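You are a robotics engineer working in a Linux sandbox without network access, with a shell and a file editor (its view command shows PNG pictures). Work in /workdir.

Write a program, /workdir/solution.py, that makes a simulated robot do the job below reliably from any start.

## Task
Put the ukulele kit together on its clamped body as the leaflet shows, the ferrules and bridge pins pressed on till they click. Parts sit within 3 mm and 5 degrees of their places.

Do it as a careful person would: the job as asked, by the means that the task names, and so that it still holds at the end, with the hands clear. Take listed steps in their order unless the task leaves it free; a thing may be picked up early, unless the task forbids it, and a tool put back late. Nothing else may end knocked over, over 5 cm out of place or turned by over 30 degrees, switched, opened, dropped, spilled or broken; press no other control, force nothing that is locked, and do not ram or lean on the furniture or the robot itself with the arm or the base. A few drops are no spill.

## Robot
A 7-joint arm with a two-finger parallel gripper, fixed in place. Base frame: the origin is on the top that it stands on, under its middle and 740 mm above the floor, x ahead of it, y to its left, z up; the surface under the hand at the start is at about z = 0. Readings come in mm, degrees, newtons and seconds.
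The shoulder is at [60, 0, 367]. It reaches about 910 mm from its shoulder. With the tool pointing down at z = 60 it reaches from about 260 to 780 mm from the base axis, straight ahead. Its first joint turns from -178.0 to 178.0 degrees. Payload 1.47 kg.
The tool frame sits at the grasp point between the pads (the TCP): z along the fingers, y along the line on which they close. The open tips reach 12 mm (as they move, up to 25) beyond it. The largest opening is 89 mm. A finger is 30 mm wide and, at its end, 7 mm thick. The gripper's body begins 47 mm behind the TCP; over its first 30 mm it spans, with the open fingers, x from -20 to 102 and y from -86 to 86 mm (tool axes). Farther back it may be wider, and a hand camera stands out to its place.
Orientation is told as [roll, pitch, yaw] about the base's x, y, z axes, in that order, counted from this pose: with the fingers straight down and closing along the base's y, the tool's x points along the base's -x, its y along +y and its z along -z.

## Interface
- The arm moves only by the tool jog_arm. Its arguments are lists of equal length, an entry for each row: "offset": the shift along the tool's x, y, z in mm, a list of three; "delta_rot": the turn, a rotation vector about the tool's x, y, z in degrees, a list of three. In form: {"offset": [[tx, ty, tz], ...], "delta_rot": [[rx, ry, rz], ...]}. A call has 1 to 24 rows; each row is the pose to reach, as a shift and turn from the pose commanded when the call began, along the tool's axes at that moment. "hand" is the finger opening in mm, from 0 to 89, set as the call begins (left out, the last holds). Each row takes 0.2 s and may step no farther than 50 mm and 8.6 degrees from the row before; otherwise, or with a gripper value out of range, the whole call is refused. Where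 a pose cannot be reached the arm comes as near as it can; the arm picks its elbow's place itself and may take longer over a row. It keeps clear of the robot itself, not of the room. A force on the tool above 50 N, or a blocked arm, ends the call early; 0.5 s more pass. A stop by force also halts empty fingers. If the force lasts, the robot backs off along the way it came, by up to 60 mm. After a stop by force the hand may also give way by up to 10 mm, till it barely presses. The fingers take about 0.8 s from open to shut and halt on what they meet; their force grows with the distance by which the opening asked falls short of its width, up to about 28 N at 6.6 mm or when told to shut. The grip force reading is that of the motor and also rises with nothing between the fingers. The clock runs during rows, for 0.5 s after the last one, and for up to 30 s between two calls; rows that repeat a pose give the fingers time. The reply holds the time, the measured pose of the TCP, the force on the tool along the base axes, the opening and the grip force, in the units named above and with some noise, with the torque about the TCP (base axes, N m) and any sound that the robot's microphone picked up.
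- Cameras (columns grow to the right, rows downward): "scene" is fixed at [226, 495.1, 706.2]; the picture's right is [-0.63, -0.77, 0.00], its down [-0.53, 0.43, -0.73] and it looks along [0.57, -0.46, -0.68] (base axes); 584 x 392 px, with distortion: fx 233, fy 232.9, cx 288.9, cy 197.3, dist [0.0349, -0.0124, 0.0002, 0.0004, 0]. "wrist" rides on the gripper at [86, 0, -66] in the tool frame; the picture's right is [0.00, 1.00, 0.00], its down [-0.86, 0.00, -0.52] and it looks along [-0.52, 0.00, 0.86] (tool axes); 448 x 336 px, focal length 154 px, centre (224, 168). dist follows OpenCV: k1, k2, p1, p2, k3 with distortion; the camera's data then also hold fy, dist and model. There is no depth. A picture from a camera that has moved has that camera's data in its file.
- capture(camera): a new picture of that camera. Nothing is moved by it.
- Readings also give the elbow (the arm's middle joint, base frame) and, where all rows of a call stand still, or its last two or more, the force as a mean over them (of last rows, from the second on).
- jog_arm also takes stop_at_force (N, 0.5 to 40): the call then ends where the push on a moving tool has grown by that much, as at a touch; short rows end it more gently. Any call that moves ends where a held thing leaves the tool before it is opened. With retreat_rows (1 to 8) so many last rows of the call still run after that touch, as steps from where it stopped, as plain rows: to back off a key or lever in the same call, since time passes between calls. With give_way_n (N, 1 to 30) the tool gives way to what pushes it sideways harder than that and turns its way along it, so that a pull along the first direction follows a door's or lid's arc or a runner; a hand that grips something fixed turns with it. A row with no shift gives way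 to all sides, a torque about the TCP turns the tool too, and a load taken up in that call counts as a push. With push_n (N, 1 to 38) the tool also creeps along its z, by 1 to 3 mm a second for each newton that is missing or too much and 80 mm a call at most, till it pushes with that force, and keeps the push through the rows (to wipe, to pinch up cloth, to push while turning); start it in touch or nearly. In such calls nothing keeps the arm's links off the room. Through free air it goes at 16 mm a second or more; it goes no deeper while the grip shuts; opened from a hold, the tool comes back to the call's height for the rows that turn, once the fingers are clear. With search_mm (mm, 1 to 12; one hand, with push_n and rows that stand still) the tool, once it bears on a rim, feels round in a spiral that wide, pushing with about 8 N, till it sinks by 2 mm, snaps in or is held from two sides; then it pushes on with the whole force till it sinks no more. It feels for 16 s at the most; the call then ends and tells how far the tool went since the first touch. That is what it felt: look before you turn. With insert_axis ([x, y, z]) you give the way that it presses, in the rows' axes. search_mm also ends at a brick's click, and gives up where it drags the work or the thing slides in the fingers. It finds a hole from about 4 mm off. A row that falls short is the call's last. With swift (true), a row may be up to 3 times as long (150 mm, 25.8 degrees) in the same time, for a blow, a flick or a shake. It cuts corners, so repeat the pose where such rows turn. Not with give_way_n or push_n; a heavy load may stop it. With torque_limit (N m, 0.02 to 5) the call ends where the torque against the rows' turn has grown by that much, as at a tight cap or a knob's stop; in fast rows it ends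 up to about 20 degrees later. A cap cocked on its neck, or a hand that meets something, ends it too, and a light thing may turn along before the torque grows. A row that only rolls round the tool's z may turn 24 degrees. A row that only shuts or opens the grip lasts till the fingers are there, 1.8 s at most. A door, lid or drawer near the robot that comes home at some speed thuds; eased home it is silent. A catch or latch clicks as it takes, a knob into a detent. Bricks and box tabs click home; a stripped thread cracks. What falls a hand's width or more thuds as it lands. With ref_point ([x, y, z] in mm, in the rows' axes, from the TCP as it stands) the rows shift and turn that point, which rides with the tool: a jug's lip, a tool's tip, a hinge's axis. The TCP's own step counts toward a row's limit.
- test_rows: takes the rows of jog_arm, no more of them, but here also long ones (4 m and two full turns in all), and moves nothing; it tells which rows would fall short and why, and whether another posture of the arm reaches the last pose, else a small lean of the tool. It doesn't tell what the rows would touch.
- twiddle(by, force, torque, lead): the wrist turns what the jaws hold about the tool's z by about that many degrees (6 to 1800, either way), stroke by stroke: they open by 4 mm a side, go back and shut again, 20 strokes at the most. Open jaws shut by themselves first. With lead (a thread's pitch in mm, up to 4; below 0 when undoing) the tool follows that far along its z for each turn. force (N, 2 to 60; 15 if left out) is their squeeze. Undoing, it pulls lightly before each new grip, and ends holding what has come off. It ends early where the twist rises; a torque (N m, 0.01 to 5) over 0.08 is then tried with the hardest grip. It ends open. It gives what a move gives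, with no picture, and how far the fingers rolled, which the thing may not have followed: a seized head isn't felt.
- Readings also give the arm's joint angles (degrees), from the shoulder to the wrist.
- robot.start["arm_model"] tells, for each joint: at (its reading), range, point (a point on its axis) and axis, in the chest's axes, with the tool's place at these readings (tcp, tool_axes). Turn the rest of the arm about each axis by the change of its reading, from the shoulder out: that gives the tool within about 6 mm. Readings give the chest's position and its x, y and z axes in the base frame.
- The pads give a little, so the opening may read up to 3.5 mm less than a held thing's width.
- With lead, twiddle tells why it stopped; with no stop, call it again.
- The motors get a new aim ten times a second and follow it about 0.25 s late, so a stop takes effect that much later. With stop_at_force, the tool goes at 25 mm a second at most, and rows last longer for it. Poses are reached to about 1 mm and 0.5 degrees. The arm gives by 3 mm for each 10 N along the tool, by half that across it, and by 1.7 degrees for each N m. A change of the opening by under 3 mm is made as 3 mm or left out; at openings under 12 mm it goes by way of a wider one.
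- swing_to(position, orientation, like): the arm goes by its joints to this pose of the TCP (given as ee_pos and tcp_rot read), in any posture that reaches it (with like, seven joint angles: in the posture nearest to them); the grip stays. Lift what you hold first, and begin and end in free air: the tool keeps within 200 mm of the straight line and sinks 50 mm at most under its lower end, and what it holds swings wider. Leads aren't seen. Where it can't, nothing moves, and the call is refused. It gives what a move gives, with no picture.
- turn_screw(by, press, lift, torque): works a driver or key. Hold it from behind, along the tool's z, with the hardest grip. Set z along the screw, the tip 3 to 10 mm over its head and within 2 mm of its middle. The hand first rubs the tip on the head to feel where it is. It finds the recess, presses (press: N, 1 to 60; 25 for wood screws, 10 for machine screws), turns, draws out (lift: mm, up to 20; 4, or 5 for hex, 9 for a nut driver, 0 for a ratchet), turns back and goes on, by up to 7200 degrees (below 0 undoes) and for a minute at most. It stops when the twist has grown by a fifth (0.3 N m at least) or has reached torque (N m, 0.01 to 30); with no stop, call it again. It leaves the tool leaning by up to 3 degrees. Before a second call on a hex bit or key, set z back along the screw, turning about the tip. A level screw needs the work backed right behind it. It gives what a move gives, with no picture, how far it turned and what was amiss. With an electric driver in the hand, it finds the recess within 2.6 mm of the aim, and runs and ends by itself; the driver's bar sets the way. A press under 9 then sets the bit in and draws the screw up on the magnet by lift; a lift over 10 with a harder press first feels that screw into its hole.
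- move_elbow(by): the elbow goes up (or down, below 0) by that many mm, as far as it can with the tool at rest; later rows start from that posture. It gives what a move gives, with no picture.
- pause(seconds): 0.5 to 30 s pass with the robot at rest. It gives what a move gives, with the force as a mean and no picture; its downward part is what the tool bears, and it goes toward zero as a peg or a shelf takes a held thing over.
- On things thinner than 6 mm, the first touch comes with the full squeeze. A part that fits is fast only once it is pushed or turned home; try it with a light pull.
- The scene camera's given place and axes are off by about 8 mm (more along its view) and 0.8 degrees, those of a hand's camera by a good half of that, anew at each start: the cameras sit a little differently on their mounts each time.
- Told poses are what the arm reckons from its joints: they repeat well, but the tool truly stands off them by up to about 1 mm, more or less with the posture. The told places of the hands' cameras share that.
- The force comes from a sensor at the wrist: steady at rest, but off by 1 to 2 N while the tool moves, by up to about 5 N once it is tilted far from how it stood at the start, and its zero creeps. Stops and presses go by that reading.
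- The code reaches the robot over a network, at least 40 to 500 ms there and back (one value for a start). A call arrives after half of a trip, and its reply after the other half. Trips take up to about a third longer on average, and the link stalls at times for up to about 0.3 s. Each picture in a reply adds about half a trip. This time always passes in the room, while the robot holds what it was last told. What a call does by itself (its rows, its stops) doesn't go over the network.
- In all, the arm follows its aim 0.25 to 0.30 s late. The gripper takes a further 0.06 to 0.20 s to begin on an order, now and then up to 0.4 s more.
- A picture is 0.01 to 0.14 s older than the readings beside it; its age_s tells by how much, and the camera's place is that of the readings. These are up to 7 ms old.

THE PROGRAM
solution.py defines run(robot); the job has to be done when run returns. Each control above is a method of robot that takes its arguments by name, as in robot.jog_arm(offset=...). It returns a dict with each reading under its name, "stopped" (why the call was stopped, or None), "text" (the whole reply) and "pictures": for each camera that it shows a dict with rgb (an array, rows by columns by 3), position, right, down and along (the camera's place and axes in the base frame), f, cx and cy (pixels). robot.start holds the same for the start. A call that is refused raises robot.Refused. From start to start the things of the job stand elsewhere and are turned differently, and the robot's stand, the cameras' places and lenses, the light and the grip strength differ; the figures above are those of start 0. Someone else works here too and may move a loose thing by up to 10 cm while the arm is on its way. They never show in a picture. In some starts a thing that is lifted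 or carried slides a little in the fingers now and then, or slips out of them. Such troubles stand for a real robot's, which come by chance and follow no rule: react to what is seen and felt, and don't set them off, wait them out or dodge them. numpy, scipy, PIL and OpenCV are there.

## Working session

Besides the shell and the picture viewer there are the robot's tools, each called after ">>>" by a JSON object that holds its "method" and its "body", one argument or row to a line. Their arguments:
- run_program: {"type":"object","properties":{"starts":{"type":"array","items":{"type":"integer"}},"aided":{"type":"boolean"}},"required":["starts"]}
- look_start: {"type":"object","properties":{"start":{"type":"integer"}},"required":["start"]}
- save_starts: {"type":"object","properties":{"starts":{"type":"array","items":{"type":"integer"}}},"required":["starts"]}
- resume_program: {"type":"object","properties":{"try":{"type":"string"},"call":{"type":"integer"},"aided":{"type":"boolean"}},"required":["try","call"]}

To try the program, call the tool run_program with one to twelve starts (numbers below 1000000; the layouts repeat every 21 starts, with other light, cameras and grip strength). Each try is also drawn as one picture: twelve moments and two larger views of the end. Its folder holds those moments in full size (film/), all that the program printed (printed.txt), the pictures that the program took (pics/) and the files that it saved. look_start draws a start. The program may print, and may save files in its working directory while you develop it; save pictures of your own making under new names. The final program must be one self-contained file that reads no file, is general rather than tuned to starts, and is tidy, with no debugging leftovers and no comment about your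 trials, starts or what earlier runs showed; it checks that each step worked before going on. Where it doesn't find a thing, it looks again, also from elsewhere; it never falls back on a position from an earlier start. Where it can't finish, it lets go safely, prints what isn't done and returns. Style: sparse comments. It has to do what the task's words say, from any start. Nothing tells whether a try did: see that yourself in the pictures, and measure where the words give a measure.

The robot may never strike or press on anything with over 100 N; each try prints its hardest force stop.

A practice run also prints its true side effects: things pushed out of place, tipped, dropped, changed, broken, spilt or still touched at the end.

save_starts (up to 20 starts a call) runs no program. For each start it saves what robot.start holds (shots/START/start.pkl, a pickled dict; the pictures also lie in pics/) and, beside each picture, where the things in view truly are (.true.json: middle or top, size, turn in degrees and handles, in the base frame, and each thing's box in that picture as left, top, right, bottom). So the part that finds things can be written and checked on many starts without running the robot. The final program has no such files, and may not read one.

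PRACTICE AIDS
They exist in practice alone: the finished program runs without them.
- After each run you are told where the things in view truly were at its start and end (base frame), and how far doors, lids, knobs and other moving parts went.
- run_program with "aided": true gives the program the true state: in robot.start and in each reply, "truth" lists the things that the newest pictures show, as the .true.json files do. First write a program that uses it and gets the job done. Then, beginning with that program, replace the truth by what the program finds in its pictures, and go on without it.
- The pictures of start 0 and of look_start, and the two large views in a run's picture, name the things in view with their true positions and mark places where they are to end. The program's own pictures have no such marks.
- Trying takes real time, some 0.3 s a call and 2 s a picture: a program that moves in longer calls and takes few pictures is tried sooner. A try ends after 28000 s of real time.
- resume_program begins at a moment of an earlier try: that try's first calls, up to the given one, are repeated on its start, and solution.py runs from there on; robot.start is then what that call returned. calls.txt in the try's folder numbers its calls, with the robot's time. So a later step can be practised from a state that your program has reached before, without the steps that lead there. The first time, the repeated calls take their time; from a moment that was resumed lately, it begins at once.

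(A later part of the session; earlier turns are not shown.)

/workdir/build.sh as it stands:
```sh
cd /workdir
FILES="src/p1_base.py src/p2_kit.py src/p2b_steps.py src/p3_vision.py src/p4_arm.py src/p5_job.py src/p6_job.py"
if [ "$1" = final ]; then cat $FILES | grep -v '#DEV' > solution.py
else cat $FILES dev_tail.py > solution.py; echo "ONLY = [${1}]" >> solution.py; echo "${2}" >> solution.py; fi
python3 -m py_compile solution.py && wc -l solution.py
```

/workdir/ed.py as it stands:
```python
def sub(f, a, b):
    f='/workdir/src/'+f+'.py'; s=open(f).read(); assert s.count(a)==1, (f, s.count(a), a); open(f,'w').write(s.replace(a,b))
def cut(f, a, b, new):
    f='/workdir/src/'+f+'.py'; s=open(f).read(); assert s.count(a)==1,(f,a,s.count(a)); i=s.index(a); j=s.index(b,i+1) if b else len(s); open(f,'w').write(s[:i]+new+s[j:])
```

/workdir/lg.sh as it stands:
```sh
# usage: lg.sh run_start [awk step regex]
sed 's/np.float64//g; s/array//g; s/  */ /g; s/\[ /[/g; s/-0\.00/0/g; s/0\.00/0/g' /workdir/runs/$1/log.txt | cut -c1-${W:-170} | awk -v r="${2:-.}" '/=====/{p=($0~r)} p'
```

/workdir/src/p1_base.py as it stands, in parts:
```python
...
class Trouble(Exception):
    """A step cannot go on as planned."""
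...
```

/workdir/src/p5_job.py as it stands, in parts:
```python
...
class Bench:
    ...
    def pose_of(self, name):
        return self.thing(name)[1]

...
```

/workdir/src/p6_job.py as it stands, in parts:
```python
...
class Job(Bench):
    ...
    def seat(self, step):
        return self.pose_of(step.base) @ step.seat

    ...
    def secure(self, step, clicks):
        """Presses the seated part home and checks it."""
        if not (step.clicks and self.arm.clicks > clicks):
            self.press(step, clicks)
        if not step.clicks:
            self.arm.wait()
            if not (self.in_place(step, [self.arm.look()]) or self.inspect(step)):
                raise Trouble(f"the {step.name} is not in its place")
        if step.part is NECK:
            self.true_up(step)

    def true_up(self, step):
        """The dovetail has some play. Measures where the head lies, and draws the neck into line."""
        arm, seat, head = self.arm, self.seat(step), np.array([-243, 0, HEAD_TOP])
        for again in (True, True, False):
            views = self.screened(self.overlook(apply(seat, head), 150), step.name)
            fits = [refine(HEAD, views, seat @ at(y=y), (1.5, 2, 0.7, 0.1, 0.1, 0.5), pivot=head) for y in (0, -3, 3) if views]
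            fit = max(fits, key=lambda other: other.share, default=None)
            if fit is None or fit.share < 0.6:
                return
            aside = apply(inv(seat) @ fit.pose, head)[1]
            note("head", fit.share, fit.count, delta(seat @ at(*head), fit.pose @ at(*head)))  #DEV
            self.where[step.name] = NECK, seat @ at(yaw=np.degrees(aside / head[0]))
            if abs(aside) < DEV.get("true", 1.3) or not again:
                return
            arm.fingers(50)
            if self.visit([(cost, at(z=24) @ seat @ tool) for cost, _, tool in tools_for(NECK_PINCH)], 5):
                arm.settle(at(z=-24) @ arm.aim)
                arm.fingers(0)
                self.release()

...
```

```bash
cd /workdir && for r in 028 029 031; do grep -H "in place fretboard" runs/${r}_*/log.txt | awk '{print substr($1,6,11), $4,$5,$6,$7,$8,$9,$10,$11,$12,$13}' ; done | tr -d '[]' | awk '{printf "%s sh%s z%s y%s | ", $1,$2,$6,$9} END {print ""}'
```

```text
028_start51 sh0.91 z0.35 y0.08 | 028_start52 sh0.97 z0.51 y-0.58 | 028_start54 sh0.97 z0.37 y-0.39 | 028_start57 sh0.96 z0.61 y0.27 | 028_start58 sh0.97 z0.41 y0.65 | 028_start59 sh0.95 z0.15 y-0.14 | 028_start64 sh0.89 z0.48 y0.67 | 028_start65 sh0.93 z0.21 y0.32 | 028_start66 sh0.89 z0.42 y0.68 | 028_start74 sh0.84 z0.39 y0.10 | 028_start76 sh0.87 z0.70 y-0.19 | 028_start77 sh0.89 z0.43 y-0.11 | 029_start60 sh0.96 z0.22 y0.09 | 029_start61 sh0.95 z0.48 y-0.28 | 029_start63 sh0.92 z0.63 y-0.03 | 029_start67 sh0.88 z0.60 y-0.11 | 029_start68 sh0.97 z0.30 y0.34 | 029_start69 sh0.96 z0.75 y0.11 | 029_start70 sh0.96 z0.58 y-0.04 | 029_start71 sh0.95 z0.43 y0.02 | 029_start95 sh0.89 z0.44 y0.50 | 029_start97 sh0.93 z0.55 y0.79 | 029_start98 sh0.73 z0.69 y0.14 | 029_start98 sh0.72 z0.66 y0.28 | 029_start98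 sh0.72 z0.73 y-0.21 | 029_start98 sh0.84 z0.74 y-0.66 | 031_start21 sh0.81 z0.59 y0.01 | 031_start22 sh0.99 z0.55 y-0.03 | 031_start23 sh0.96 z0.49 y0.03 | 031_start26 sh0.95 z0.57 y0.24 | 031_start27 sh0.92 z0.38 y0.11 | 031_start32 sh0.94 z0.36 y0.23 | 031_start34 sh0.92 z0.29 y0.34 | 031_start35 sh0.95 z0.35 y0.08 | 031_start37 sh0.71 z2.05 y1.78 | 031_start37 sh0.73 z1.85 y1.79 | 
```

```bash
cd /workdir && cat > e1.py <<'E'
from ed import *
sub('p6_job', '''                raise Trouble(f"the {step.name} is not in its place")
''', '''                raise Trouble(f"the {step.name} is not in its place")
            if (self.pose_of(step.name) - self.seat(step))[2, 3] > 1.4:
                raise Trouble(f"the {step.name} stands proud")
''')
sub('p6_job', 'DEV.get("true", 1.3)', '1.3')
E
python3 e1.py && sh build.sh '' ''
```

```text
2156 solution.py
```

>>> {"method": "run_program", "body": {
  "starts": [72,73,75,78,80,81,82,84,85,86,87,88]
}}

```text
start 72: the program ran to its end; ended at 1398 s after 998 calls; force stops 0; side effects: none; picture: runs/032_start72/film.png
truly, at the start (base frame, mm): ukulele neck middle [569.0, 48.0, 31.0], turned -135.0 degrees; fretboard middle [325.0, 136.0, 15.0], turned -144.0 degrees; bridge middle [485.0, 310.0, 5.0], turned -62.0 degrees; carved rosette middle [632.0, 271.0, 6.0], turned -136.0 degrees; neck rest middle [567.0, 46.0, 14.0], turned -135.0 degrees; leaflet middle [617.0, -222.0, 133.0], turned -139.0 degrees; fretboard rest middle [326.0, 137.0, 6.0], turned -144.0 degrees
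truly, at the end (base frame, mm): ukulele neck middle [453.0, 57.0, 51.0], turned -135.0 degrees; fretboard middle [402.0, 6.0, 69.0], turned -135.0 degrees; bridge middle [227.0, -168.0, 71.0], turned -135.0 degrees; carved rosette middle [303.0, -93.0, 65.0], turned -104.0 degrees; bone nut middle [479.0, 82.0, 71.0], turned -135.0 degrees; bone saddle middle [232.0, -163.0, 76.0], turned -135.0 degrees; bridge pin middle [217.0, -169.0, 77.0], turned -60.0 degrees; brass ferrule middle [552.0, 132.0, 64.0], turned -24.0 degrees; bridge pin middle [207.0, -159.0, 76.0], turned -60.0 degrees; brass ferrule middle [528.0, 156.0, 64.0], turned -15.0 degrees; bridge pin middle [237.0, -188.0, 76.0], turned -75.0 degrees; bridge pin middle [227.0, -178.0, 76.0], turned -75.0 degrees; brass ferrule middle [499.0, 126.0, 64.0], turned -16.0 degrees; parts holder middle [169.0, -349.0, 8.0], turned -104.0 degrees; fretboard rest middle [326.0, 137.0, 6.0], turned -144.0 degrees; leaflet middle [617.0, -222.0, 133.0], turned -139.0 degrees
rosette - it slipped out of the fingers
rosette - the rosette is not where it was
rosette - the rosette is not in its place
The ukulele is put together.

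start 73: the program ran to its end; ended at 2666 s after 1768 calls; force stops 0; side effects: none; picture: runs/032_start73/film.png
truly, at the start (base frame, mm): ukulele neck middle [622.0, 98.0, 31.0], turned -135.0 degrees; fretboard middle [233.0, 97.0, 15.0], turned -141.0 degrees; bridge middle [456.0, 290.0, 5.0], turned -54.0 degrees; carved rosette middle [551.0, 276.0, 6.0], turned -163.0 degrees; leaflet middle [620.0, -173.0, 133.0], turned -137.0 degrees; neck rest middle [620.0, 96.0, 14.0], turned -135.0 degrees; fretboard rest middle [235.0, 98.0, 6.0], turned -141.0 degrees
truly, at the end (base frame, mm): ukulele neck middle [450.0, 61.0, 51.0], turned -133.0 degrees; fretboard middle [401.0, 9.0, 69.0], turned -134.0 degrees; bridge middle [227.0, -169.0, 71.0], turned -135.0 degrees; carved rosette middle [303.0, -93.0, 65.0], turned 135.0 degrees; bone nut middle [474.0, 88.0, 71.0], turned -134.0 degrees; bone saddle middle [220.0, -175.0, 91.0], turned 45.0 degrees; fretboard rest middle [235.0, 98.0, 6.0], turned -141.0 degrees; leaflet middle [620.0, -173.0, 133.0], turned -137.0 degrees; neck rest middle [620.0, 96.0, 14.0], turned -135.0 degrees; parts holder middle [153.0, -331.0, 8.0], turned -132.0 degrees
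saddle - the saddle is not where it was
saddle - the fingers did not get hold of the saddle
saddle - the saddle is not where it was
saddle - the saddle does not sit flush
saddle - the fingers did not get hold of the saddle
saddle - the saddle is not where it was
Stopped: the saddle is not where it was.
Not done: saddle.

start 75: the program ran to its end; ended at 1504 s after 939 calls; force stops 0; side effects: none; picture: runs/032_start75/film.png
truly, at the start (base frame, mm): ukulele neck middle [588.0, 42.0, 31.0], turned -136.0 degrees; fretboard middle [345.0, 165.0, 15.0], turned -149.0 degrees; bridge middle [482.0, 333.0, 5.0], turned -31.0 degrees; carved rosette middle [531.0, 241.0, 6.0], turned -156.0 degrees; bone nut middle [124.0, -335.0, 18.0], turned -35.0 degrees; bone saddle middle [155.0, -356.0, 19.0], turned -35.0 degrees; bridge pin middle [10.0, -232.0, 14.0], turned -125.0 degrees; brass ferrule middle [72.0, -275.0, 18.0], turned -125.0 degrees; bridge pin middle [-13.0, -265.0, 14.0], turned -125.0 degrees; brass ferrule middle [50.0, -308.0, 18.0], turned -125.0 degrees; bridge pin middle [40.0, -252.0, 14.0], turned -125.0 degrees; brass ferrule middle [102.0, -295.0, 18.0], turned -125.0 degrees; bridge pin middle [17.0, -285.0, 14.0], turned -125.0 degrees; brass ferrule middle [79.0, -328.0, 18.0], turned -125.0 degrees; mug middle [233.0, -643.0, 48.0], turned -45.0 degrees; parts holder middle [76.0, -302.0, 8.0], turned -125.0 degrees
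truly, at the end (base frame, mm): ukulele neck middle [452.0, 56.0, 51.0], turned -135.0 degrees; fretboard middle [401.0, 6.0, 69.0], turned -135.0 degrees; bridge middle [226.0, -169.0, 71.0], turned -135.0 degrees; carved rosette middle [303.0, -94.0, 65.0], turned 165.0 degrees; bone nut middle [479.0, 81.0, 71.0], turned -135.0 degrees; bone saddle middle [232.0, -163.0, 76.0], turned -135.0 degrees; bridge pin middle [217.0, -169.0, 77.0], turned -55.0 degrees; bridge pin middle [207.0, -159.0, 76.0], turned -60.0 degrees; bridge pin middle [237.0, -189.0, 78.0], turned -125.0 degrees; bridge pin middle [227.0, -179.0, 77.0], turned -76.0 degrees; brass ferrule middle [498.0, 126.0, 64.0], turned -82.0 degrees; parts holder middle [76.0, -302.0, 8.0], turned -125.0 degrees; fretboard rest middle [346.0, 166.0, 6.0], turned -149.0 degrees
ferrule 4 - it slipped out of the fingers
ferrule 4 - it slipped out of the fingers
The ukulele is put together.

start 78: the program ran to its end; ended at 1222 s after 831 calls; force stops 0; side effects: none; picture: runs/032_start78/film.png
truly, at the start (base frame, mm): ukulele neck middle [652.0, 115.0, 31.0], turned -134.0 degrees; fretboard middle [360.0, 163.0, 15.0], turned -101.0 degrees; bridge middle [505.0, 273.0, 5.0], turned -72.0 degrees; carved rosette middle [577.0, 235.0, 6.0], turned -132.0 degrees; bone nut middle [220.0, -361.0, 18.0], turned -37.0 degrees; bone saddle middle [251.0, -384.0, 19.0], turned -37.0 degrees; brass ferrule middle [172.0, -299.0, 18.0], turned -127.0 degrees; brass ferrule middle [147.0, -331.0, 18.0], turned -127.0 degrees; brass ferrule middle [200.0, -321.0, 18.0], turned -127.0 degrees; brass ferrule middle [176.0, -353.0, 18.0], turned -127.0 degrees; neck rest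 middle [650.0, 113.0, 14.0], turned -134.0 degrees
truly, at the end (base frame, mm): ukulele neck middle [453.0, 58.0, 51.0], turned -135.0 degrees; fretboard middle [402.0, 7.0, 69.0], turned -135.0 degrees; bridge middle [227.0, -169.0, 71.0], turned -135.0 degrees; carved rosette middle [303.0, -93.0, 65.0], turned -164.0 degrees; bone nut middle [478.0, 84.0, 71.0], turned -135.0 degrees; bone saddle middle [232.0, -164.0, 76.0], turned -135.0 degrees; bridge pin middle [217.0, -169.0, 76.0], turned -89.0 degrees; bridge pin middle [207.0, -159.0, 76.0], turned -90.0 degrees; bridge pin middle [237.0, -189.0, 76.0], turned -105.0 degrees; bridge pin middle [227.0, -179.0, 76.0], turned -90.0 degrees; parts holder middle [174.0, -326.0, 8.0], turned -127.0 degrees; leaflet middle [566.0, -248.0, 133.0], turned -133.0 degrees; fretboard rest middle [360.0, 164.0, 6.0], turned -101.0 degrees
rosette - the rosette is not where it was
The ukulele is put together.

start 80: the program ran to its end; ended at 1312 s after 837 calls; force stops 0; side effects: none; picture: runs/032_start80/film.png
truly, at the start (base frame, mm): ukulele neck middle [561.0, 24.0, 31.0], turned -128.0 degrees; fretboard middle [333.0, 76.0, 15.0], turned -137.0 degrees; bridge middle [318.0, 214.0, 5.0], turned -40.0 degrees; carved rosette middle [440.0, 200.0, 6.0], turned -157.0 degrees; bone nut middle [105.0, -429.0, 18.0], turned -53.0 degrees; bone saddle middle [127.0, -459.0, 19.0], turned -53.0 degrees; brass ferrule middle [75.0, -356.0, 18.0], turned -143.0 degrees; brass ferrule middle [43.0, -380.0, 18.0], turned -143.0 degrees; brass ferrule middle [97.0, -385.0, 18.0], turned -143.0 degrees; bridge pin middle [19.0, -348.0, 14.0], turned -143.0 degrees; brass ferrule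 middle [65.0, -409.0, 18.0], turned -143.0 degrees; leaflet middle [497.0, -335.0, 133.0], turned -130.0 degrees; neck rest middle [559.0, 22.0, 14.0], turned -128.0 degrees; fretboard rest middle [334.0, 77.0, 6.0], turned -137.0 degrees
truly, at the end (base frame, mm): ukulele neck middle [381.0, -13.0, 51.0], turned -134.0 degrees; fretboard middle [331.0, -64.0, 69.0], turned -135.0 degrees; bridge middle [156.0, -240.0, 71.0], turned -135.0 degrees; carved rosette middle [232.0, -163.0, 65.0], turned 135.0 degrees; bone nut middle [407.0, 13.0, 71.0], turned -135.0 degrees; bone saddle middle [162.0, -234.0, 76.0], turned -135.0 degrees; bridge pin middle [147.0, -240.0, 76.0], turned -121.0 degrees; bridge pin middle [137.0, -230.0, 76.0], turned -120.0 degrees; bridge pin middle [167.0, -259.0, 76.0], turned -120.0 degrees; bridge pin middle [157.0, -250.0, 76.0], turned -120.0 degrees; parts holder middle [70.0, -382.0, 8.0], turned -143.0 degrees; leaflet middle [497.0, -335.0, 133.0], turned -130.0 degrees; fretboard rest middle [334.0, 77.0, 6.0], turned -137.0 degrees
The ukulele is put together.

start 81: the program ran to its end; ended at 1856 s after 1212 calls; force stops 0; side effects: none; picture: runs/032_start81/film.png
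truly, at the start (base frame, mm): ukulele neck middle [654.0, 97.0, 31.0], turned -132.0 degrees; fretboard middle [306.0, 157.0, 15.0], turned -146.0 degrees; bridge middle [443.0, 266.0, 5.0], turned -39.0 degrees; carved rosette middle [613.0, 278.0, 6.0], turned -144.0 degrees; bone nut middle [131.0, -388.0, 18.0], turned -70.0 degrees; bone saddle middle [144.0, -424.0, 19.0], turned -70.0 degrees; brass ferrule middle [125.0, -309.0, 18.0], turned -160.0 degrees; brass ferrule middle [87.0, -323.0, 18.0], turned -160.0 degrees; brass ferrule middle [137.0, -343.0, 18.0], turned -160.0 degrees; brass ferrule middle [99.0, -357.0, 18.0], turned -160.0 degrees; parts holder middle [112.0, -333.0, 8.0], turned -160.0 degrees; leaflet middle [589.0, -241.0, 133.0], turned -141.0 degrees; mug middle [234.0, -643.0, 48.0], turned -45.0 degrees
truly, at the end (base frame, mm): ukulele neck middle [453.0, 56.0, 51.0], turned -135.0 degrees; fretboard middle [402.0, 5.0, 69.0], turned -136.0 degrees; bridge middle [227.0, -169.0, 71.0], turned -135.0 degrees; carved rosette middle [303.0, -93.0, 65.0], turned 165.0 degrees; bone nut middle [478.0, 81.0, 71.0], turned -135.0 degrees; bone saddle middle [232.0, -163.0, 76.0], turned -135.0 degrees; bridge pin middle [217.0, -169.0, 76.0], turned 165.0 degrees; brass ferrule middle [553.0, 132.0, 64.0], turned -82.0 degrees; bridge pin middle [207.0, -159.0, 76.0], turned -31.0 degrees; brass ferrule middle [529.0, 156.0, 64.0], turned -60.0 degrees; bridge pin middle [237.0, -189.0, 76.0], turned -135.0 degrees; brass ferrule middle [523.0, 102.0, 64.0], turned -81.0 degrees; bridge pin middle [227.0, -179.0, 76.0], turned -120.0 degrees; brass ferrule middle [499.0, 126.0, 64.0], turned -55.0 degrees; parts holder middle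 [112.0, -333.0, 8.0], turned -160.0 degrees; leaflet middle [589.0, -241.0, 133.0], turned -141.0 degrees
bridge pin 4 - it slipped out of the fingers
The ukulele is put together.

start 82: the program ran to its end; ended at 1489 s after 852 calls; force stops 0; side effects: none; picture: runs/032_start82/film.png
truly, at the start (base frame, mm): ukulele neck middle [395.0, 390.0, 31.0], turned -93.0 degrees; fretboard middle [174.0, 249.0, 15.0], turned -95.0 degrees; bridge middle [62.0, 357.0, 5.0], turned 29.0 degrees; carved rosette middle [204.0, 477.0, 6.0], turned -110.0 degrees; bone nut middle [280.0, -274.0, 18.0], turned -23.0 degrees; bone saddle middle [315.0, -289.0, 19.0], turned -23.0 degrees; brass ferrule middle [218.0, -226.0, 18.0], turned -113.0 degrees; brass ferrule middle [202.0, -262.0, 18.0], turned -113.0 degrees; brass ferrule middle [251.0, -240.0, 18.0], turned -113.0 degrees; brass ferrule middle [235.0, -276.0, 18.0], turned -113.0 degrees; parts holder middle [226.0, -251.0, 8.0], turned -113.0 degrees
truly, at the end (base frame, mm): ukulele neck middle [280.0, 260.0, 51.0], turned -90.0 degrees; fretboard middle [280.0, 188.0, 69.0], turned -90.0 degrees; bridge middle [280.0, -59.0, 71.0], turned -90.0 degrees; carved rosette middle [280.0, 48.0, 65.0], turned 180.0 degrees; bone nut middle [282.0, 296.0, 71.0], turned -90.0 degrees; bone saddle middle [280.0, -52.0, 76.0], turned -90.0 degrees; bridge pin middle [273.0, -66.0, 76.0], turned -164.0 degrees; brass ferrule middle [298.0, 384.0, 64.0], turned 0.0 degrees; bridge pin middle [259.0, -66.0, 76.0], turned 0.0 degrees; bridge pin middle [301.0, -66.0, 76.0], turned -120.0 degrees; bridge pin middle [287.0, -66.0, 77.0], turned -60.0 degrees; parts holder middle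 [227.0, -252.0, 8.0], turned -113.0 degrees; fretboard rest middle [174.0, 250.0, 6.0], turned -95.0 degrees
The ukulele is put together.

start 84: the program ran to its end; ended at 1426 s after 865 calls; force stops 0; side effects: none; picture: runs/032_start84/film.png
truly, at the start (base frame, mm): ukulele neck middle [593.0, 31.0, 31.0], turned -135.0 degrees; fretboard middle [272.0, 150.0, 15.0], turned -111.0 degrees; bridge middle [432.0, 358.0, 5.0], turned -69.0 degrees; carved rosette middle [611.0, 213.0, 6.0], turned -114.0 degrees; bone nut middle [224.0, -408.0, 18.0], turned -59.0 degrees; bone saddle middle [244.0, -441.0, 19.0], turned -59.0 degrees; bridge pin middle [162.0, -268.0, 14.0], turned -149.0 degrees; brass ferrule middle [201.0, -333.0, 18.0], turned -149.0 degrees; bridge pin middle [128.0, -289.0, 14.0], turned -149.0 degrees; brass ferrule middle [167.0, -354.0, 18.0], turned -149.0 degrees; brass ferrule middle [220.0, -364.0, 18.0], turned -149.0 degrees; bridge pin middle [147.0, -320.0, 14.0], turned -149.0 degrees; brass ferrule middle [186.0, -385.0, 18.0], turned -149.0 degrees; parts holder middle [194.0, -359.0, 8.0], turned -149.0 degrees; mug middle [233.0, -643.0, 48.0], turned -45.0 degrees; leaflet middle [582.0, -236.0, 133.0], turned -130.0 degrees
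truly, at the end (base frame, mm): ukulele neck middle [454.0, 56.0, 51.0], turned -136.0 degrees; fretboard middle [403.0, 6.0, 69.0], turned -135.0 degrees; bridge middle [227.0, -169.0, 71.0], turned -135.0 degrees; carved rosette middle [302.0, -93.0, 65.0], turned -135.0 degrees; bone nut middle [480.0, 82.0, 71.0], turned -136.0 degrees; bone saddle middle [233.0, -164.0, 76.0], turned -135.0 degrees; bridge pin middle [218.0, -169.0, 76.0], turned -120.0 degrees; bridge pin middle [208.0, -159.0, 76.0], turned -120.0 degrees; bridge pin middle [237.0, -189.0, 76.0], turned -119.0 degrees; bridge pin middle [227.0, -179.0, 76.0], turned -118.0 degrees; parts holder middle [194.0, -359.0, 8.0], turned -149.0 degrees; leaflet middle [582.0, -236.0, 133.0], turned -130.0 degrees; fretboard rest middle [273.0, 151.0, 6.0], turned -111.0 degrees
The ukulele is put together.

start 85: the program ran to its end; ended at 1373 s after 808 calls; force stops 0; side effects: none; picture: runs/032_start85/film.png
truly, at the start (base frame, mm): ukulele neck middle [661.0, 104.0, 31.0], turned -141.0 degrees; fretboard middle [244.0, 131.0, 15.0], turned -124.0 degrees; bridge middle [429.0, 299.0, 5.0], turned -47.0 degrees; carved rosette middle [578.0, 287.0, 6.0], turned -171.0 degrees; bone saddle middle [191.0, -428.0, 19.0], turned -58.0 degrees; leaflet middle [681.0, -168.0, 133.0], turned -133.0 degrees; fretboard rest middle [245.0, 133.0, 6.0], turned -124.0 degrees; neck rest middle [658.0, 102.0, 14.0], turned -141.0 degrees
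truly, at the end (base frame, mm): ukulele neck middle [453.0, 57.0, 51.0], turned -135.0 degrees; fretboard middle [402.0, 6.0, 69.0], turned -135.0 degrees; bridge middle [226.0, -169.0, 71.0], turned -135.0 degrees; carved rosette middle [303.0, -93.0, 65.0], turned 135.0 degrees; bone nut middle [478.0, 83.0, 71.0], turned -135.0 degrees; bone saddle middle [231.0, -164.0, 76.0], turned -135.0 degrees; bridge pin middle [217.0, -169.0, 76.0], turned -120.0 degrees; bridge pin middle [207.0, -159.0, 76.0], turned -105.0 degrees; brass ferrule middle [528.0, 157.0, 64.0], turned -43.0 degrees; bridge pin middle [236.0, -189.0, 76.0], turned -120.0 degrees; bridge pin middle [227.0, -179.0, 76.0], turned -105.0 degrees; parts holder middle [140.0, -347.0, 8.0], turned -148.0 degrees; fretboard rest middle [245.0, 133.0, 6.0], turned -124.0 degrees
The ukulele is put together.

start 86: the program ran to its end; ended at 2167 s after 1185 calls; force stops 0; side effects: none; picture: runs/032_start86/film.png
truly, at the start (base frame, mm): ukulele neck middle [398.0, 499.0, 31.0], turned -89.0 degrees; fretboard middle [105.0, 344.0, 15.0], turned -72.0 degrees; bridge middle [112.0, 544.0, 5.0], turned 1.0 degrees; carved rosette middle [184.0, 528.0, 6.0], turned -69.0 degrees; bone nut middle [421.0, -79.0, 18.0], turned 14.0 degrees; bone saddle middle [458.0, -70.0, 19.0], turned 14.0 degrees; brass ferrule middle [342.0, -78.0, 18.0], turned -76.0 degrees; brass ferrule middle [352.0, -116.0, 18.0], turned -76.0 degrees; brass ferrule middle [377.0, -69.0, 18.0], turned -76.0 degrees; brass ferrule middle [387.0, -108.0, 18.0], turned -76.0 degrees; fretboard rest middle [104.0, 345.0, 6.0], turned -72.0 degrees; neck rest middle [398.0, 496.0, 14.0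], turned -89.0 degrees
truly, at the end (base frame, mm): ukulele neck middle [280.0, 361.0, 51.0], turned -90.0 degrees; fretboard middle [280.0, 289.0, 69.0], turned -90.0 degrees; bridge middle [280.0, 40.0, 71.0], turned -90.0 degrees; carved rosette middle [281.0, 148.0, 65.0], turned -120.0 degrees; bone nut middle [280.0, 397.0, 71.0], turned -90.0 degrees; bone saddle middle [280.0, 49.0, 76.0], turned -90.0 degrees; brass ferrule middle [297.0, 485.0, 64.0], turned 8.0 degrees; brass ferrule middle [297.0, 443.0, 64.0], turned 8.0 degrees; brass ferrule middle [263.0, 443.0, 64.0], turned 7.0 degrees; parts holder middle [364.0, -93.0, 8.0], turned -76.0 degrees; fretboard rest middle [104.0, 345.0, 6.0], turned -72.0 degrees; leaflet middle [585.0, 309.0, 133.0], turned -94.0 degrees
rosette - the rosette is not where it was
saddle - the fingers did not get hold of the saddle
saddle - the fingers did not get hold of the saddle
The ukulele is put together.

start 87: the program ran to its end; ended at 1679 s after 947 calls; force stops 0; side effects: none; picture: runs/032_start87/film.png
truly, at the start (base frame, mm): ukulele neck middle [365.0, 373.0, 31.0], turned -89.0 degrees; fretboard middle [189.0, 250.0, 15.0], turned -94.0 degrees; bridge middle [51.0, 444.0, 5.0], turned -18.0 degrees; carved rosette middle [143.0, 438.0, 6.0], turned -57.0 degrees; bone nut middle [425.0, -268.0, 18.0], turned -25.0 degrees; bone saddle middle [459.0, -284.0, 19.0], turned -25.0 degrees; bridge pin middle [295.0, -186.0, 14.0], turned -115.0 degrees; brass ferrule middle [364.0, -218.0, 18.0], turned -115.0 degrees; bridge pin middle [278.0, -223.0, 14.0], turned -115.0 degrees; brass ferrule middle [347.0, -254.0, 18.0], turned -115.0 degrees; bridge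 pin middle [328.0, -201.0, 14.0], turned -115.0 degrees; brass ferrule middle [397.0, -233.0, 18.0], turned -115.0 degrees; bridge pin middle [311.0, -238.0, 14.0], turned -115.0 degrees; brass ferrule middle [380.0, -269.0, 18.0], turned -115.0 degrees; parts holder middle [372.0, -244.0, 8.0], turned -115.0 degrees; leaflet middle [585.0, 216.0, 133.0], turned -85.0 degrees
truly, at the end (base frame, mm): ukulele neck middle [280.0, 261.0, 51.0], turned -90.0 degrees; fretboard middle [189.0, 250.0, 15.0], turned -94.0 degrees; bridge middle [51.0, 444.0, 5.0], turned -18.0 degrees; carved rosette middle [143.0, 438.0, 6.0], turned -57.0 degrees; bone nut middle [425.0, -268.0, 18.0], turned -25.0 degrees; bone saddle middle [459.0, -284.0, 19.0], turned -25.0 degrees; brass ferrule middle [491.0, 73.0, 6.0], turned 7.0 degrees; parts holder middle [372.0, -244.0, 8.0], turned -115.0 degrees
ferrule 4 - it slipped out of the fingers
ferrule 4 - the ferrule 4 was not found
ferrule 4 - the ferrule 4 was not found
Stopped: the ferrule 4 was not found.
Not done: ferrule 4, fretboard, nut, rosette, bridge, bridge pin 1, bridge pin 2, bridge pin 3, bridge pin 4, saddle.

start 88: the program ran to its end; ended at 1221 s after 853 calls; force stops 0; side effects: none; picture: runs/032_start88/film.png
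truly, at the start (base frame, mm): ukulele neck middle [383.0, 503.0, 31.0], turned -84.0 degrees; fretboard middle [143.0, 348.0, 15.0], turned -82.0 degrees; bridge middle [97.0, 521.0, 5.0], turned 7.0 degrees; carved rosette middle [247.0, 640.0, 6.0], turned -76.0 degrees; bone nut middle [382.0, -131.0, 18.0], turned 18.0 degrees; bone saddle middle [419.0, -119.0, 19.0], turned 18.0 degrees; brass ferrule middle [304.0, -135.0, 18.0], turned -72.0 degrees; brass ferrule middle [316.0, -173.0, 18.0], turned -72.0 degrees; brass ferrule middle [338.0, -124.0, 18.0], turned -72.0 degrees; brass ferrule middle [350.0, -162.0, 18.0], turned -72.0 degrees; leaflet middle [587.0, 186.0, 133.0], turned -98.0 degrees; parts holder middle [327.0, -149.0, 8.0], turned -72.0 degrees; mug middle [620.0, -290.0, 48.0], turned 0.0 degrees
truly, at the end (base frame, mm): ukulele neck middle [282.0, 360.0, 51.0], turned -91.0 degrees; fretboard middle [281.0, 288.0, 69.0], turned -91.0 degrees; bridge middle [280.0, 41.0, 71.0], turned -90.0 degrees; carved rosette middle [280.0, 148.0, 65.0], turned -120.0 degrees; bone nut middle [283.0, 396.0, 71.0], turned -90.0 degrees; bone saddle middle [279.0, 49.0, 76.0], turned -90.0 degrees; bridge pin middle [273.0, 34.0, 77.0], turned -1.0 degrees; bridge pin middle [259.0, 34.0, 76.0], turned -15.0 degrees; bridge pin middle [301.0, 34.0, 77.0], turned -15.0 degrees; bridge pin middle [287.0, 34.0, 77.0], turned -16.0 degrees; parts holder middle [327.0, -149.0, 8.0], turned -72.0 degrees; leaflet middle [587.0, 186.0, 133.0], turned -98.0 degrees; fretboard rest middle [143.0, 349.0, 6.0], turned -82.0 degrees
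rosette - the rosette is not where it was
The ukulele is put together.
```

```bash
cd /workdir; W=190 sh lg.sh 032_start73 '= saddle' | grep -v "^ push\|straighten" | head -90
```

```text
===== saddle 1109.2
choose 0.3 (0, 0, 6.3, 0, 53.8, -7, 0, None) 0 [-68.00 421.00 41.00 206.00 0 0] [-42.00 237.00 97.00 87.00 0 0] 
source 1.0 0.75 520 [0.18 -0.35 0.01 0 0 0.02] [152.71 -330.67 13.44]
item 0.98 102 0.96 [-0.28 -0.21 0 -0.02 0 -0.10]
at [0.41 -0.14 0.16 -0.20 0.20 -0.21] [1.20 -0.10 0.20]
closed 54.1 26.3 [1.10 0 0.40]
in hand 0.78 73 [-0.05 0.07 0 -0.01 -1.17 -0.13]
in hand 0.92 74 [0.35 -0.23 0 0.05 -1.85 -0.05]
socket 0.92 238 [0.12 0.08 0.16] [1.02 0.44 0.11 -0.03 0 -0.20]
gauge 0.19 [0.90 0.20 0.20]
settled [0 0] [0.19 0.40 1.20 -0.02 -0.08 0.22]
down [-0.02 -0.38 0.20 -0.02 -0.08 0.22] [0.35 -0.07 0.40]
press 6 0.0 -0.38
in place saddle 1.0 32 [0.72 0.12 0 0 0 0.29] 0
===== saddle 1225.1
sightings [230.99 -164.78 0] [[273.0, -37.0, 70.0], [287.0, -25.0, 70.0], [241.0, -267.0, 13.0], [129.0, -155.0, 13.0], [325.0, -25.0, 70.0]]
make out [248.99 -12.78 4.00] 0 None []
make out [268.46 4.02 13.27] 0.26 (True, False, ([268.46, 4.01, 21.26]), 129) []
make out [268.41 4.89 4.00] 0.48 (True, False, ([268.41, 4.89, 11.99]), 135) []
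make out [128.99 -152.78 13.27] 0 None []
make out [347.17 -46.90 74.94] 0.16 (True, False, ([347.17, -46.90, 82.94]), 46) []
make out [348.99 -20.78 74.94] 0 None []
make out [346.69 -40.75 74.94] 0.41 (False, False, ([346.69, -40.75, 73.92]), 45) []
sightings [230.99 -164.78 0] [[241.0, -267.0, 13.0], [283.0, -27.0, 70.0], [203.0, -89.0, 70.0], [313.0, -19.0, 70.0], [323.0, -21.0, 70.0]]
sightings [224.13 -394.39 0] [[400.0, -252.0, 21.0], [78.0, -248.0, 17.0], [66.0, -236.0, 4.0], [48.0, -280.0, 17.0], [60.0, -268.0, 17.0]]
make out [426.34 -266.09 69.97] 0.52 (False, False, ([426.34, -266.09, 68.95]), -142) []
make out [422.38 -231.13 20.74] 0.76 (True, False, ([422.38, -231.13, 28.73]), -47) []
choose 5.47 (0, 0, 6.3, 180, 53.8, 11, 1.1, None) 0 [-32.00 418.00 45.00 345.00 0 -4.00] True 
source 0.03 0.31 180 [1.20 1.76 0 0 0 0.18] [424.49 -230.80 28.73]
TROUBLE the saddle is not where it was
sightings [422.38 -231.13 0] [[252.0, -175.0, 79.0], [328.0, -159.0, 35.0], [428.0, -221.0, 13.0], [258.0, -245.0, 70.0], [246.0, -265.0, 13.0]]
make out [227.36 -163.72 79.12] 0.72 (False, False, ([227.36, -163.72, 78.13]), -135) []
choose 5.97 (-3, 0, 2.9, 0, 53.8, 15, -8, (52,)) 0 [-42.00 235.00 101.00 86.00 0 52.00] True 
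source 0.74 0.65 133 [1.67 2.18 0 0 0 0.97] [227.72 -166.44 78.13]
at [-0.53 -0.11 0.32 -0.05 0 0.12] [1.10 0.60 0.40]
floor 0.18 [1.10 0.40 0.40]
closed 54.1 26.6 [1.90 1.10 4.00]
stand 9.27 [-64.00 215.00 80 100 0 -38.00] -4.1 [0.80 0.30 0.40]
choose 1.35 (0, 0, 6.3, 180, 53.8, 7, 0, None) 0 [-57.00 212.00 96.00 273.00 0 8.00] [-42.00 237.00 99.00 267.00 0 8.00] 
 unwind [-61.9, -15.0, -2.4, 123.9, -0.5, 71.1, 0.3] [232.50 -360.90 379.50]
source 0.78 0.85 110 [-1.99 -0.31 -0.05 0 0 -0.11] [173.81 -178.30 77.91]
at [-0.14 -0.25 0.09 -0.10 0.10 -0.01] [1.40 0.80 0.40]
closed 0.0 21.5 [1.60 0.50 0.10]
TROUBLE the fingers did not get hold of the saddle
sightings [173.81 -178.30 0] [[160.0, -162.0, 70.0], [186.0, -198.0, 70.0], [238.0, -264.0, 13.0], [186.0, -96.0, 70.0], [196.0, -92.0, 70.0]]
make out [173.39 -180.16 69.97] 0.7 (False, False, ([173.39, -180.16, 68.98]), -144) []
choose 6.97 (-3, 0, 2.9, 0, 53.8, 15, -8, (52,)) 180 [-61.00 214.00 91.00 277.00 0 52.00] True 
source 1.0 1.0 180 [0.91 0.08 0.01 0 0 0.56] [174.08 -179.56 68.98]
at [-0.11 0.24 -0.20 0.17 0 -0.21] [1.30 0.60 -0.10]
floor -0.02 [0.90 0.30 0.50]
closed 54.1 27.5 [-0.70 -0.70 4.10]
stand 10.62 [-1.00 228.00 85.00 295.00 0 -38.00] 0.19 [1.30 0.60 0.40]
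choose 0.36 (0, 0, 6.3, 180, 53.8, 7, 0, None) 0 [-8.00 243.00 94.00 121.00 0 0] [-42.00 237.00 97.00 267.00 0 0] 
source 0.6 -0.19 112 [-0.48 -0.61 -0.01 0 0 2.53] [298.22 -27.21 77.96]
TROUBLE the saddle is not where it was
sightings [297.47 -27.01 0] [[315.0, -17.0, 70.0], [289.0, -29.0, 70.0], [279.0, -33.0, 70.0], [231.0, -59.0, 35.0], [341.0, -167.0, 35.0]]
make out [297.08 -25.65 69.97] 0.74 (True, False, ([297.08, -25.65, 77.97]), 113) []
choose 0.36 (0, 0, 6.3, 180, 53.8, 7, 0, None) 0 [-8.00 242.00 94.00 121.00 0 0] [-42.00 237.00 97.00 267.00 0 0] 
source 0.99 0.61 110 [-0.69 0.16 -0.01 0 0 0.22] [297.21 -26.35 77.96]
at [0.05 -0.29 -0.32 0 -0.20 0.22] [1.20 0.50 -0.20]
closed 54.1 27.3 [1.00 0.40 -0.60]
in hand 0.84 73 [-0.14 -0.06 0 -0.04 0.06 -0.24]
in hand 0.69 78 [4.67 0.17 0 -0.02 -0.54 -0.03]
socket 0.85 130 [0.32 0.33 0.32] [0.85 0.07 -0.16 0 0.01 0.04]
gauge -3.42 [1.60 0.50 0.40]
settled [0 0] [-0.07 0.02 0.09 -0.26 0.41 -0.16]
down [0.30 -0.01 6.00 0.14 0.11 -0.16] [0.21 0.07 0.40]
down [0.33 0.33 5.90 -0.16 0.01 -0.16] [0.49 0.21 0.90]
down [0.28 0.74 5.59 0.04 0.41 0.34] [0.21 -0.49 1.20]
in hand 0.85 80 [4.99 0.28 0 -0.02 -0.89 0.26]
 !! short ((3.804964230389816), (0.4310344862877867)) [-50.3, -12.8, 7.7, 175.6, 8.5, 17.3, -95.5] [0.30 2.80 11.20]
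settled [1.10 0] [0.87 0.60 3.73 -0.06 -0.28 -0.32]
down [-0.13 0.56 11.83 -0.16 -0.18 -0.22] [0.78 1.91 -11.00]
down [-0.48 0.07 11.73 -0.16 -0.18 -0.22] [0.78 2.05 -11.20]
in hand 0.71 85 [4.85 -0.19 0 0.01 -0.40 -0.09]
settled [-1.10 0] [-1.14 0.11 0.28 0.16 0.12 -0.18]
down [-0.16 0.22 8.39 0.26 0.22 -0.18] [-0.42 0.71 -3.30]
down [-0.19 0.33 8.28 0.16 0.13 0.32] [-0.28 0.57 -3.00]
in hand 0.6 85 [0.10 0.03 0 -0.01 0.24 0.07]
settled [0 1.10] [0.06 1.16 0.31 -0.08 -0.04 -0.21]
down [0.13 -0.01 8.41 -0.08 -0.04 -0.21] [0.07 0.07 -3.20]
down [1.04 -0.37 8.42 -0.08 -0.04 -0.21] [0.35 0.49 -3.10]
in hand 0.74 90 [3.72 -0.43 0 0.01 -0.13 -0.13]
settled [0 -1.10] [-0.08 -0.92 0.34 -0.18 -0.16 -0.13]
down [-0.08 0.29 5.74 -0.08 -0.16 0.37] [0.07 0.35 0.30]
down [-0.08 0.57 5.74 -0.08 -0.16 0.37] [0.07 0.35 0.50]
down [-0.54 0.79 5.90 0.22 0.24 -0.14] [-0.21 0.21 0.60]
in hand 0.68 90 [3.00 0.18 0 -0.01 1.01 -0.01]
settled [0 0] [0.14 -0.15 -0.33 -0.28 -0.25 -0.11]
down [0.02 0.02 3.45 0.12 0.15 0.39] [-0.28 0.14 1.00]
```

```bash
cd /workdir && for s in 78 86 88; do W=150 sh lg.sh 032_start$s '= rosette' | grep -v "^ push\|straighten" | head -9; done; W=150 sh lg.sh 032_start72 '= rosette' | grep -v "^ push\|straighten\|^down" | head -44;  W=150 sh lg.sh 032_start86 '= saddle' | grep -v "^ push\|straighten\|^down" | head -34
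```

```text
===== rosette 692.2
spot rosette ((1.88), ([577.68, 234.94, 11.43]), -131, 0)
choose 0.03 (0, 0, 5.2, 180, 53.8, 0, 0, None) 30 [24.00 568.00 28.00 234.00 0 0] [-21.00 260 87.00 246.00 0 0] 
source 0.5 0.0 120 [-0.32 -0.37 -0.21 0 0 0] [577.38 235.33 11.21]
TROUBLE the rosette is not where it was
spot rosette ((1.79), ([633.96, 188.64, 11.06]), -136, 0)
choose 0.02 (0, 0, 5.2, 180, 53.8, 0, 0, None) 30 [18.00 604.00 28.00 236.00 0 0] [-21.00 260 87.00 246.00 0 0] 
source 0.94 0.85 120 [0.82 -0.30 -0.15 0 0 0] [633.46 187.93 10.91]
at [-0.21 0.10 -0.26 -0.10 0.10 -0.04] [-0.40 0.40 0.50]
===== rosette 870.6
spot rosette ((1.89), ([183.08, 527.88, 11.24]), -99, 0)
choose 0.02 (0, 0, 5.2, 180, 53.8, 0, 0, None) 60 [77.00 542.00 28.00 244.00 0 0] [34.00 265.00 87.00 236.00 0 0] 
source 0.57 0.0 120 [0.26 1.55 -0.13 0 0 0] [184.26 528.92 11.10]
TROUBLE the rosette is not where it was
spot rosette ((1.87), ([208.87, 609.39, 10.86]), -76, 0)
choose 0.01 (0, 0, 5.2, 180, 53.8, 0, 0, None) 30 [76.00 627.00 28.00 238.00 0 0] [34.00 265.00 87.00 236.00 0 0] 
source 0.94 0.9 120 [0.47 -0.75 0.37 0 0 0] [208.66 608.53 11.22]
at [-0.69 -0.48 0.95 0.40 0.10 0.03] [-0.90 1.20 0]
===== rosette 702.4
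spot rosette ((1.9), ([245.34, 641.16, 11.39]), -76, 0)
choose 0.01 (0, 0, 5.2, 180, 53.8, 0, 0, None) 30 [74.00 667.00 28.00 240 0 0] [34.00 266.00 87.00 236.00 0 0] 
source 0.03 0.0 120 [-0.64 -0.17 0.44 0 0 0] [244.77 641.51 11.83]
TROUBLE the rosette is not where it was
spot rosette ((1.91), ([178.40, 634.83, 10.96]), -76, 0)
choose 0.0 (0, 0, 5.2, 0, 53.8, 0, 0, None) 30 [79.00 646.00 28.00 55.00 0 0] [34.00 266.00 87.00 56.00 0 0] 
source 0.93 0.81 120 [0.70 0.19 -0.18 0 0 0] [179.03 634.47 10.78]
at [0.87 -0.36 -0.30 -0.10 -0.20 0.17] [0.20 -0.10 0.30]
===== rosette 690.4
spot rosette ((1.89), ([631.45, 272.17, 11.48]), -136, 0)
choose 0.03 (0, 0, 5.2, 0, 53.8, 0, 0, None) 60 [25.00 633.00 28.00 79.00 0 0] [-21.00 260 88.00 66.00 0 0] 
 unwind [20.9, -14.9, 0.6, 123.7, 0.1, 71.4, -0.1] [431.90 147.10 380]
source 0.95 0.79 120 [0.69 0.40 0.27 0 0 0] [632.01 271.60 11.75]
at [-0.32 -0.38 0.47 0 -0.20 0.06] [0.30 0.10 0.10]
closed 54.0 28.0 [0.40 0.30 0.30]
 !! 728.7 ['heard: thud'] stopped in row 6: the held thing left the tool; the commanded pose is 0.0 [525.0, 220.5, 114.7]
TROUBLE it slipped out of the fingers
spot rosette ((1.75), ([588.89, 246.07, 11.72]), -139, 0)
face True 0.95 120 [587.61 245.33 11.65] 0.0
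choose 0.03 (0, 0, 5.2, 0, 53.8, 0, 0, None) 60 [25.00 582.00 28.00 76.00 0 0] [-21.00 260 88.00 66.00 0 0] 
source 0.55 0.0 120 [-0.04 -0.25 -0.03 0 0 0] [587.36 245.31 11.63]
TROUBLE the rosette is not where it was
spot rosette ((1.66), ([622.86, 193.09, 13.16]), -140, 0)
face True 0.93 120 [622.41 193.44 11.90] 0.0
choose 1.52 (0, 0, 5.2, 180, 53.8, 0, 0, None) 330 [19.00 592.00 31.00 171.00 0 -8.00] [-22.00 259.00 90 247.00 0 -8.00] 
source 0.98 0.73 120 [-0.41 0.21 -0.45 0 0 0] [622.85 193.30 11.45]
at [0.20 0.57 0.83 -0.22 -0.10 -0.16] [0.80 0.50 0.30]
closed 54.0 27.7 [0.60 0.50 0.20]
in hand 0.87 52 [-0.82 0.13 0 0.08 0.26 -0.10]
in hand 0.92 52 [0 -0.03 0 0.03 -0.01 -0.04]
socket 0.81 326 [0.05 0.06 0.10] [0.29 0.20 0.30 0.01 -0.03 -0.02]
gauge 0.14 [0.50 0.40 0.90]
settled [0 0] [-0.03 -0.40 -0.10 -0.09 0.07 0.02]
press 6 0.0 -0.39
in place rosette 1.0 27 [0.14 0.12 -0.06 0 0 0] -4.9
in place rosette 0.99 94 [0.05 0.14 -0.08 0.01 0 0] -4.8
TROUBLE the rosette is not in its place
in place rosette 1.0 94 [0.11 -0.03 -0.12 0.01 0 0] -4.82
spot rosette ((1.69), ([302.83, -92.71, 70.25]), -140, 0)
face True 0.99 96 [302.86 -93.19 70.35] 0.0
choose 0.01 (0, 0, 5.2, 180, 53.8, 0, 0, None) 0 [-21.00 260 87.00 241.00 0 0] [-21.00 260 88.00 246.00 0 0] 
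source 0.98 0.05 96 [0.21 0.22 -0.04 0 0 0] [302.84 -93.49 70.31]
at [-0.10 0.06 0.34 0 -0.10 0.02] [0.80 0.60 0.60]
closed 54.0 27.6 [-0.70 1.20 7.50]
in hand 1.0 52 [0.05 0.13 0 0.06 -0.40 -0.06]
in hand 0.94 52 [0.24 0.02 0 0.01 0.10 -0.01]
socket 0.81 312 [0.06 0.07 0.11] [0.36 0.34 0.38 0.01 0.01 0.01]
gauge -0.61 [0.60 0.60 1.30]
settled [0 0] [0.05 -0.03 0.50 -0.09 0.10 -0.09]
press 6 0.0 -0.54
in place rosette 1.0 28 [0.14 -0.29 -0.07 0 0 0] 1.28
===== saddle 1355.2
choose 2.85 (0, 0, 6.3, 180, 53.8, 7, 0, None) 0 [-10 396.00 41.00 24.00 0 -4.00] [15.00 227.00 98.00 255.00 0 -4.00] 
source 0.93 0.75 362 [-0.79 0.35 0.56 0 0 -0.06] [363.13 -92.31 13.00]
item 1.0 102 1.0 [0.32 -0.03 0 -0.01 0 0.23]
at [-0.29 -0.26 0.14 -0.10 0 -0.07] [-0.60 1.70 -0.40]
closed 54.0 27.7 [-0.30 1.30 1.80]
 unwind [-9.7, -14.8, -0.7, 123.6, -0.3, 71.5, 0.2] [453.00 -73.30 379.60]
in hand 0.96 75 [0.37 0.01 0 -0.01 -0.35 0.09]
in hand 0.75 75 [0.61 -0.04 0 -0.01 -1.57 0.03]
socket 0.96 159 [0.25 0.18 0.24] [0.09 0.71 0.19 0 -0.01 -0.06]
gauge 0.37 [-0.50 2.30 0.10]
settled [0 0] [-0.15 -0.48 0.05 0.11 0.18 -0.24]
press 6 0.0 -0.12
in place saddle 0.94 34 [0.47 0.36 -0.01 0 0 -0.20] 0
===== saddle 1523.9
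sightings [280.37 46.44 0] [[358.0, -20.0, 13.0], [244.0, 210.0, 70.0], [204.0, 134.0, 35.0], [356.0, 132.0, 35.0], [262.0, 48.0, 79.0]]
make out [274.65 215.01 74.44] 0.35 (False, False, ([274.65, 215.01, 73.42]), -90) []
make out [212.37 120.44 34.60] 0 None []
make out [350.37 122.44 34.60] 0 None []
make out [280.86 50.39 78.84] 0.27 (False, False, ([280.86, 50.39, 77.83]), -81) []
make out [280.60 47.90 78.84] 0.56 (True, False, ([280.60, 47.90, 86.82]), 90) []
make out [280.60 47.90 78.84] 0.56 (True, False, ([280.60, 47.90, 86.82]), 90) []
sightings [280.37 46.44 0] [[358.0, -20.0, 13.0], [220.0, 186.0, 70.0], [204.0, 130.0, 35.0], [354.0, 130.0, 35.0], [238.0, 210.0, 70.0]]
sightings [456.83 -70.01 0] [[293.0, 50.0, 79.0], [283.0, -160.0, 4.0], [317.0, 38.0, 79.0]]
make out [282.83 47.99 78.84] 0 None []
make out [302.83 47.99 78.84] 0 None []
make out [272.83 47.99 78.84] 0 None []
make out [278.44 50.27 78.84] 0.7 (False, False, ([278.44, 50.27, 77.81]), -90) []
choose 5.82 (-3, 0, 2.9, 0, 53.8, 15, -8, (52,)) 0 [16.00 227.00 100 74.00 0 52.00] True 
source 0.57 0.43 180 [-1.99 2.49 0 0 0 0.67] [280.94 52.24 77.82]
at [0.23 -0.22 0.28 0.12 0 -0.17] [-0.30 3.70 -0.60]
floor -1.14 [-0.30 4.30 -0.50]
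 !! short ((3.5846896657869887), (0.30703747366137313)) [58.5, 19.2, -11.7, 148.5, -35.0, 59.2, 166.6] [-4.00 10.80 4.40]
closed 0.0 22.5 [-4.00 10.70 4.30]
```

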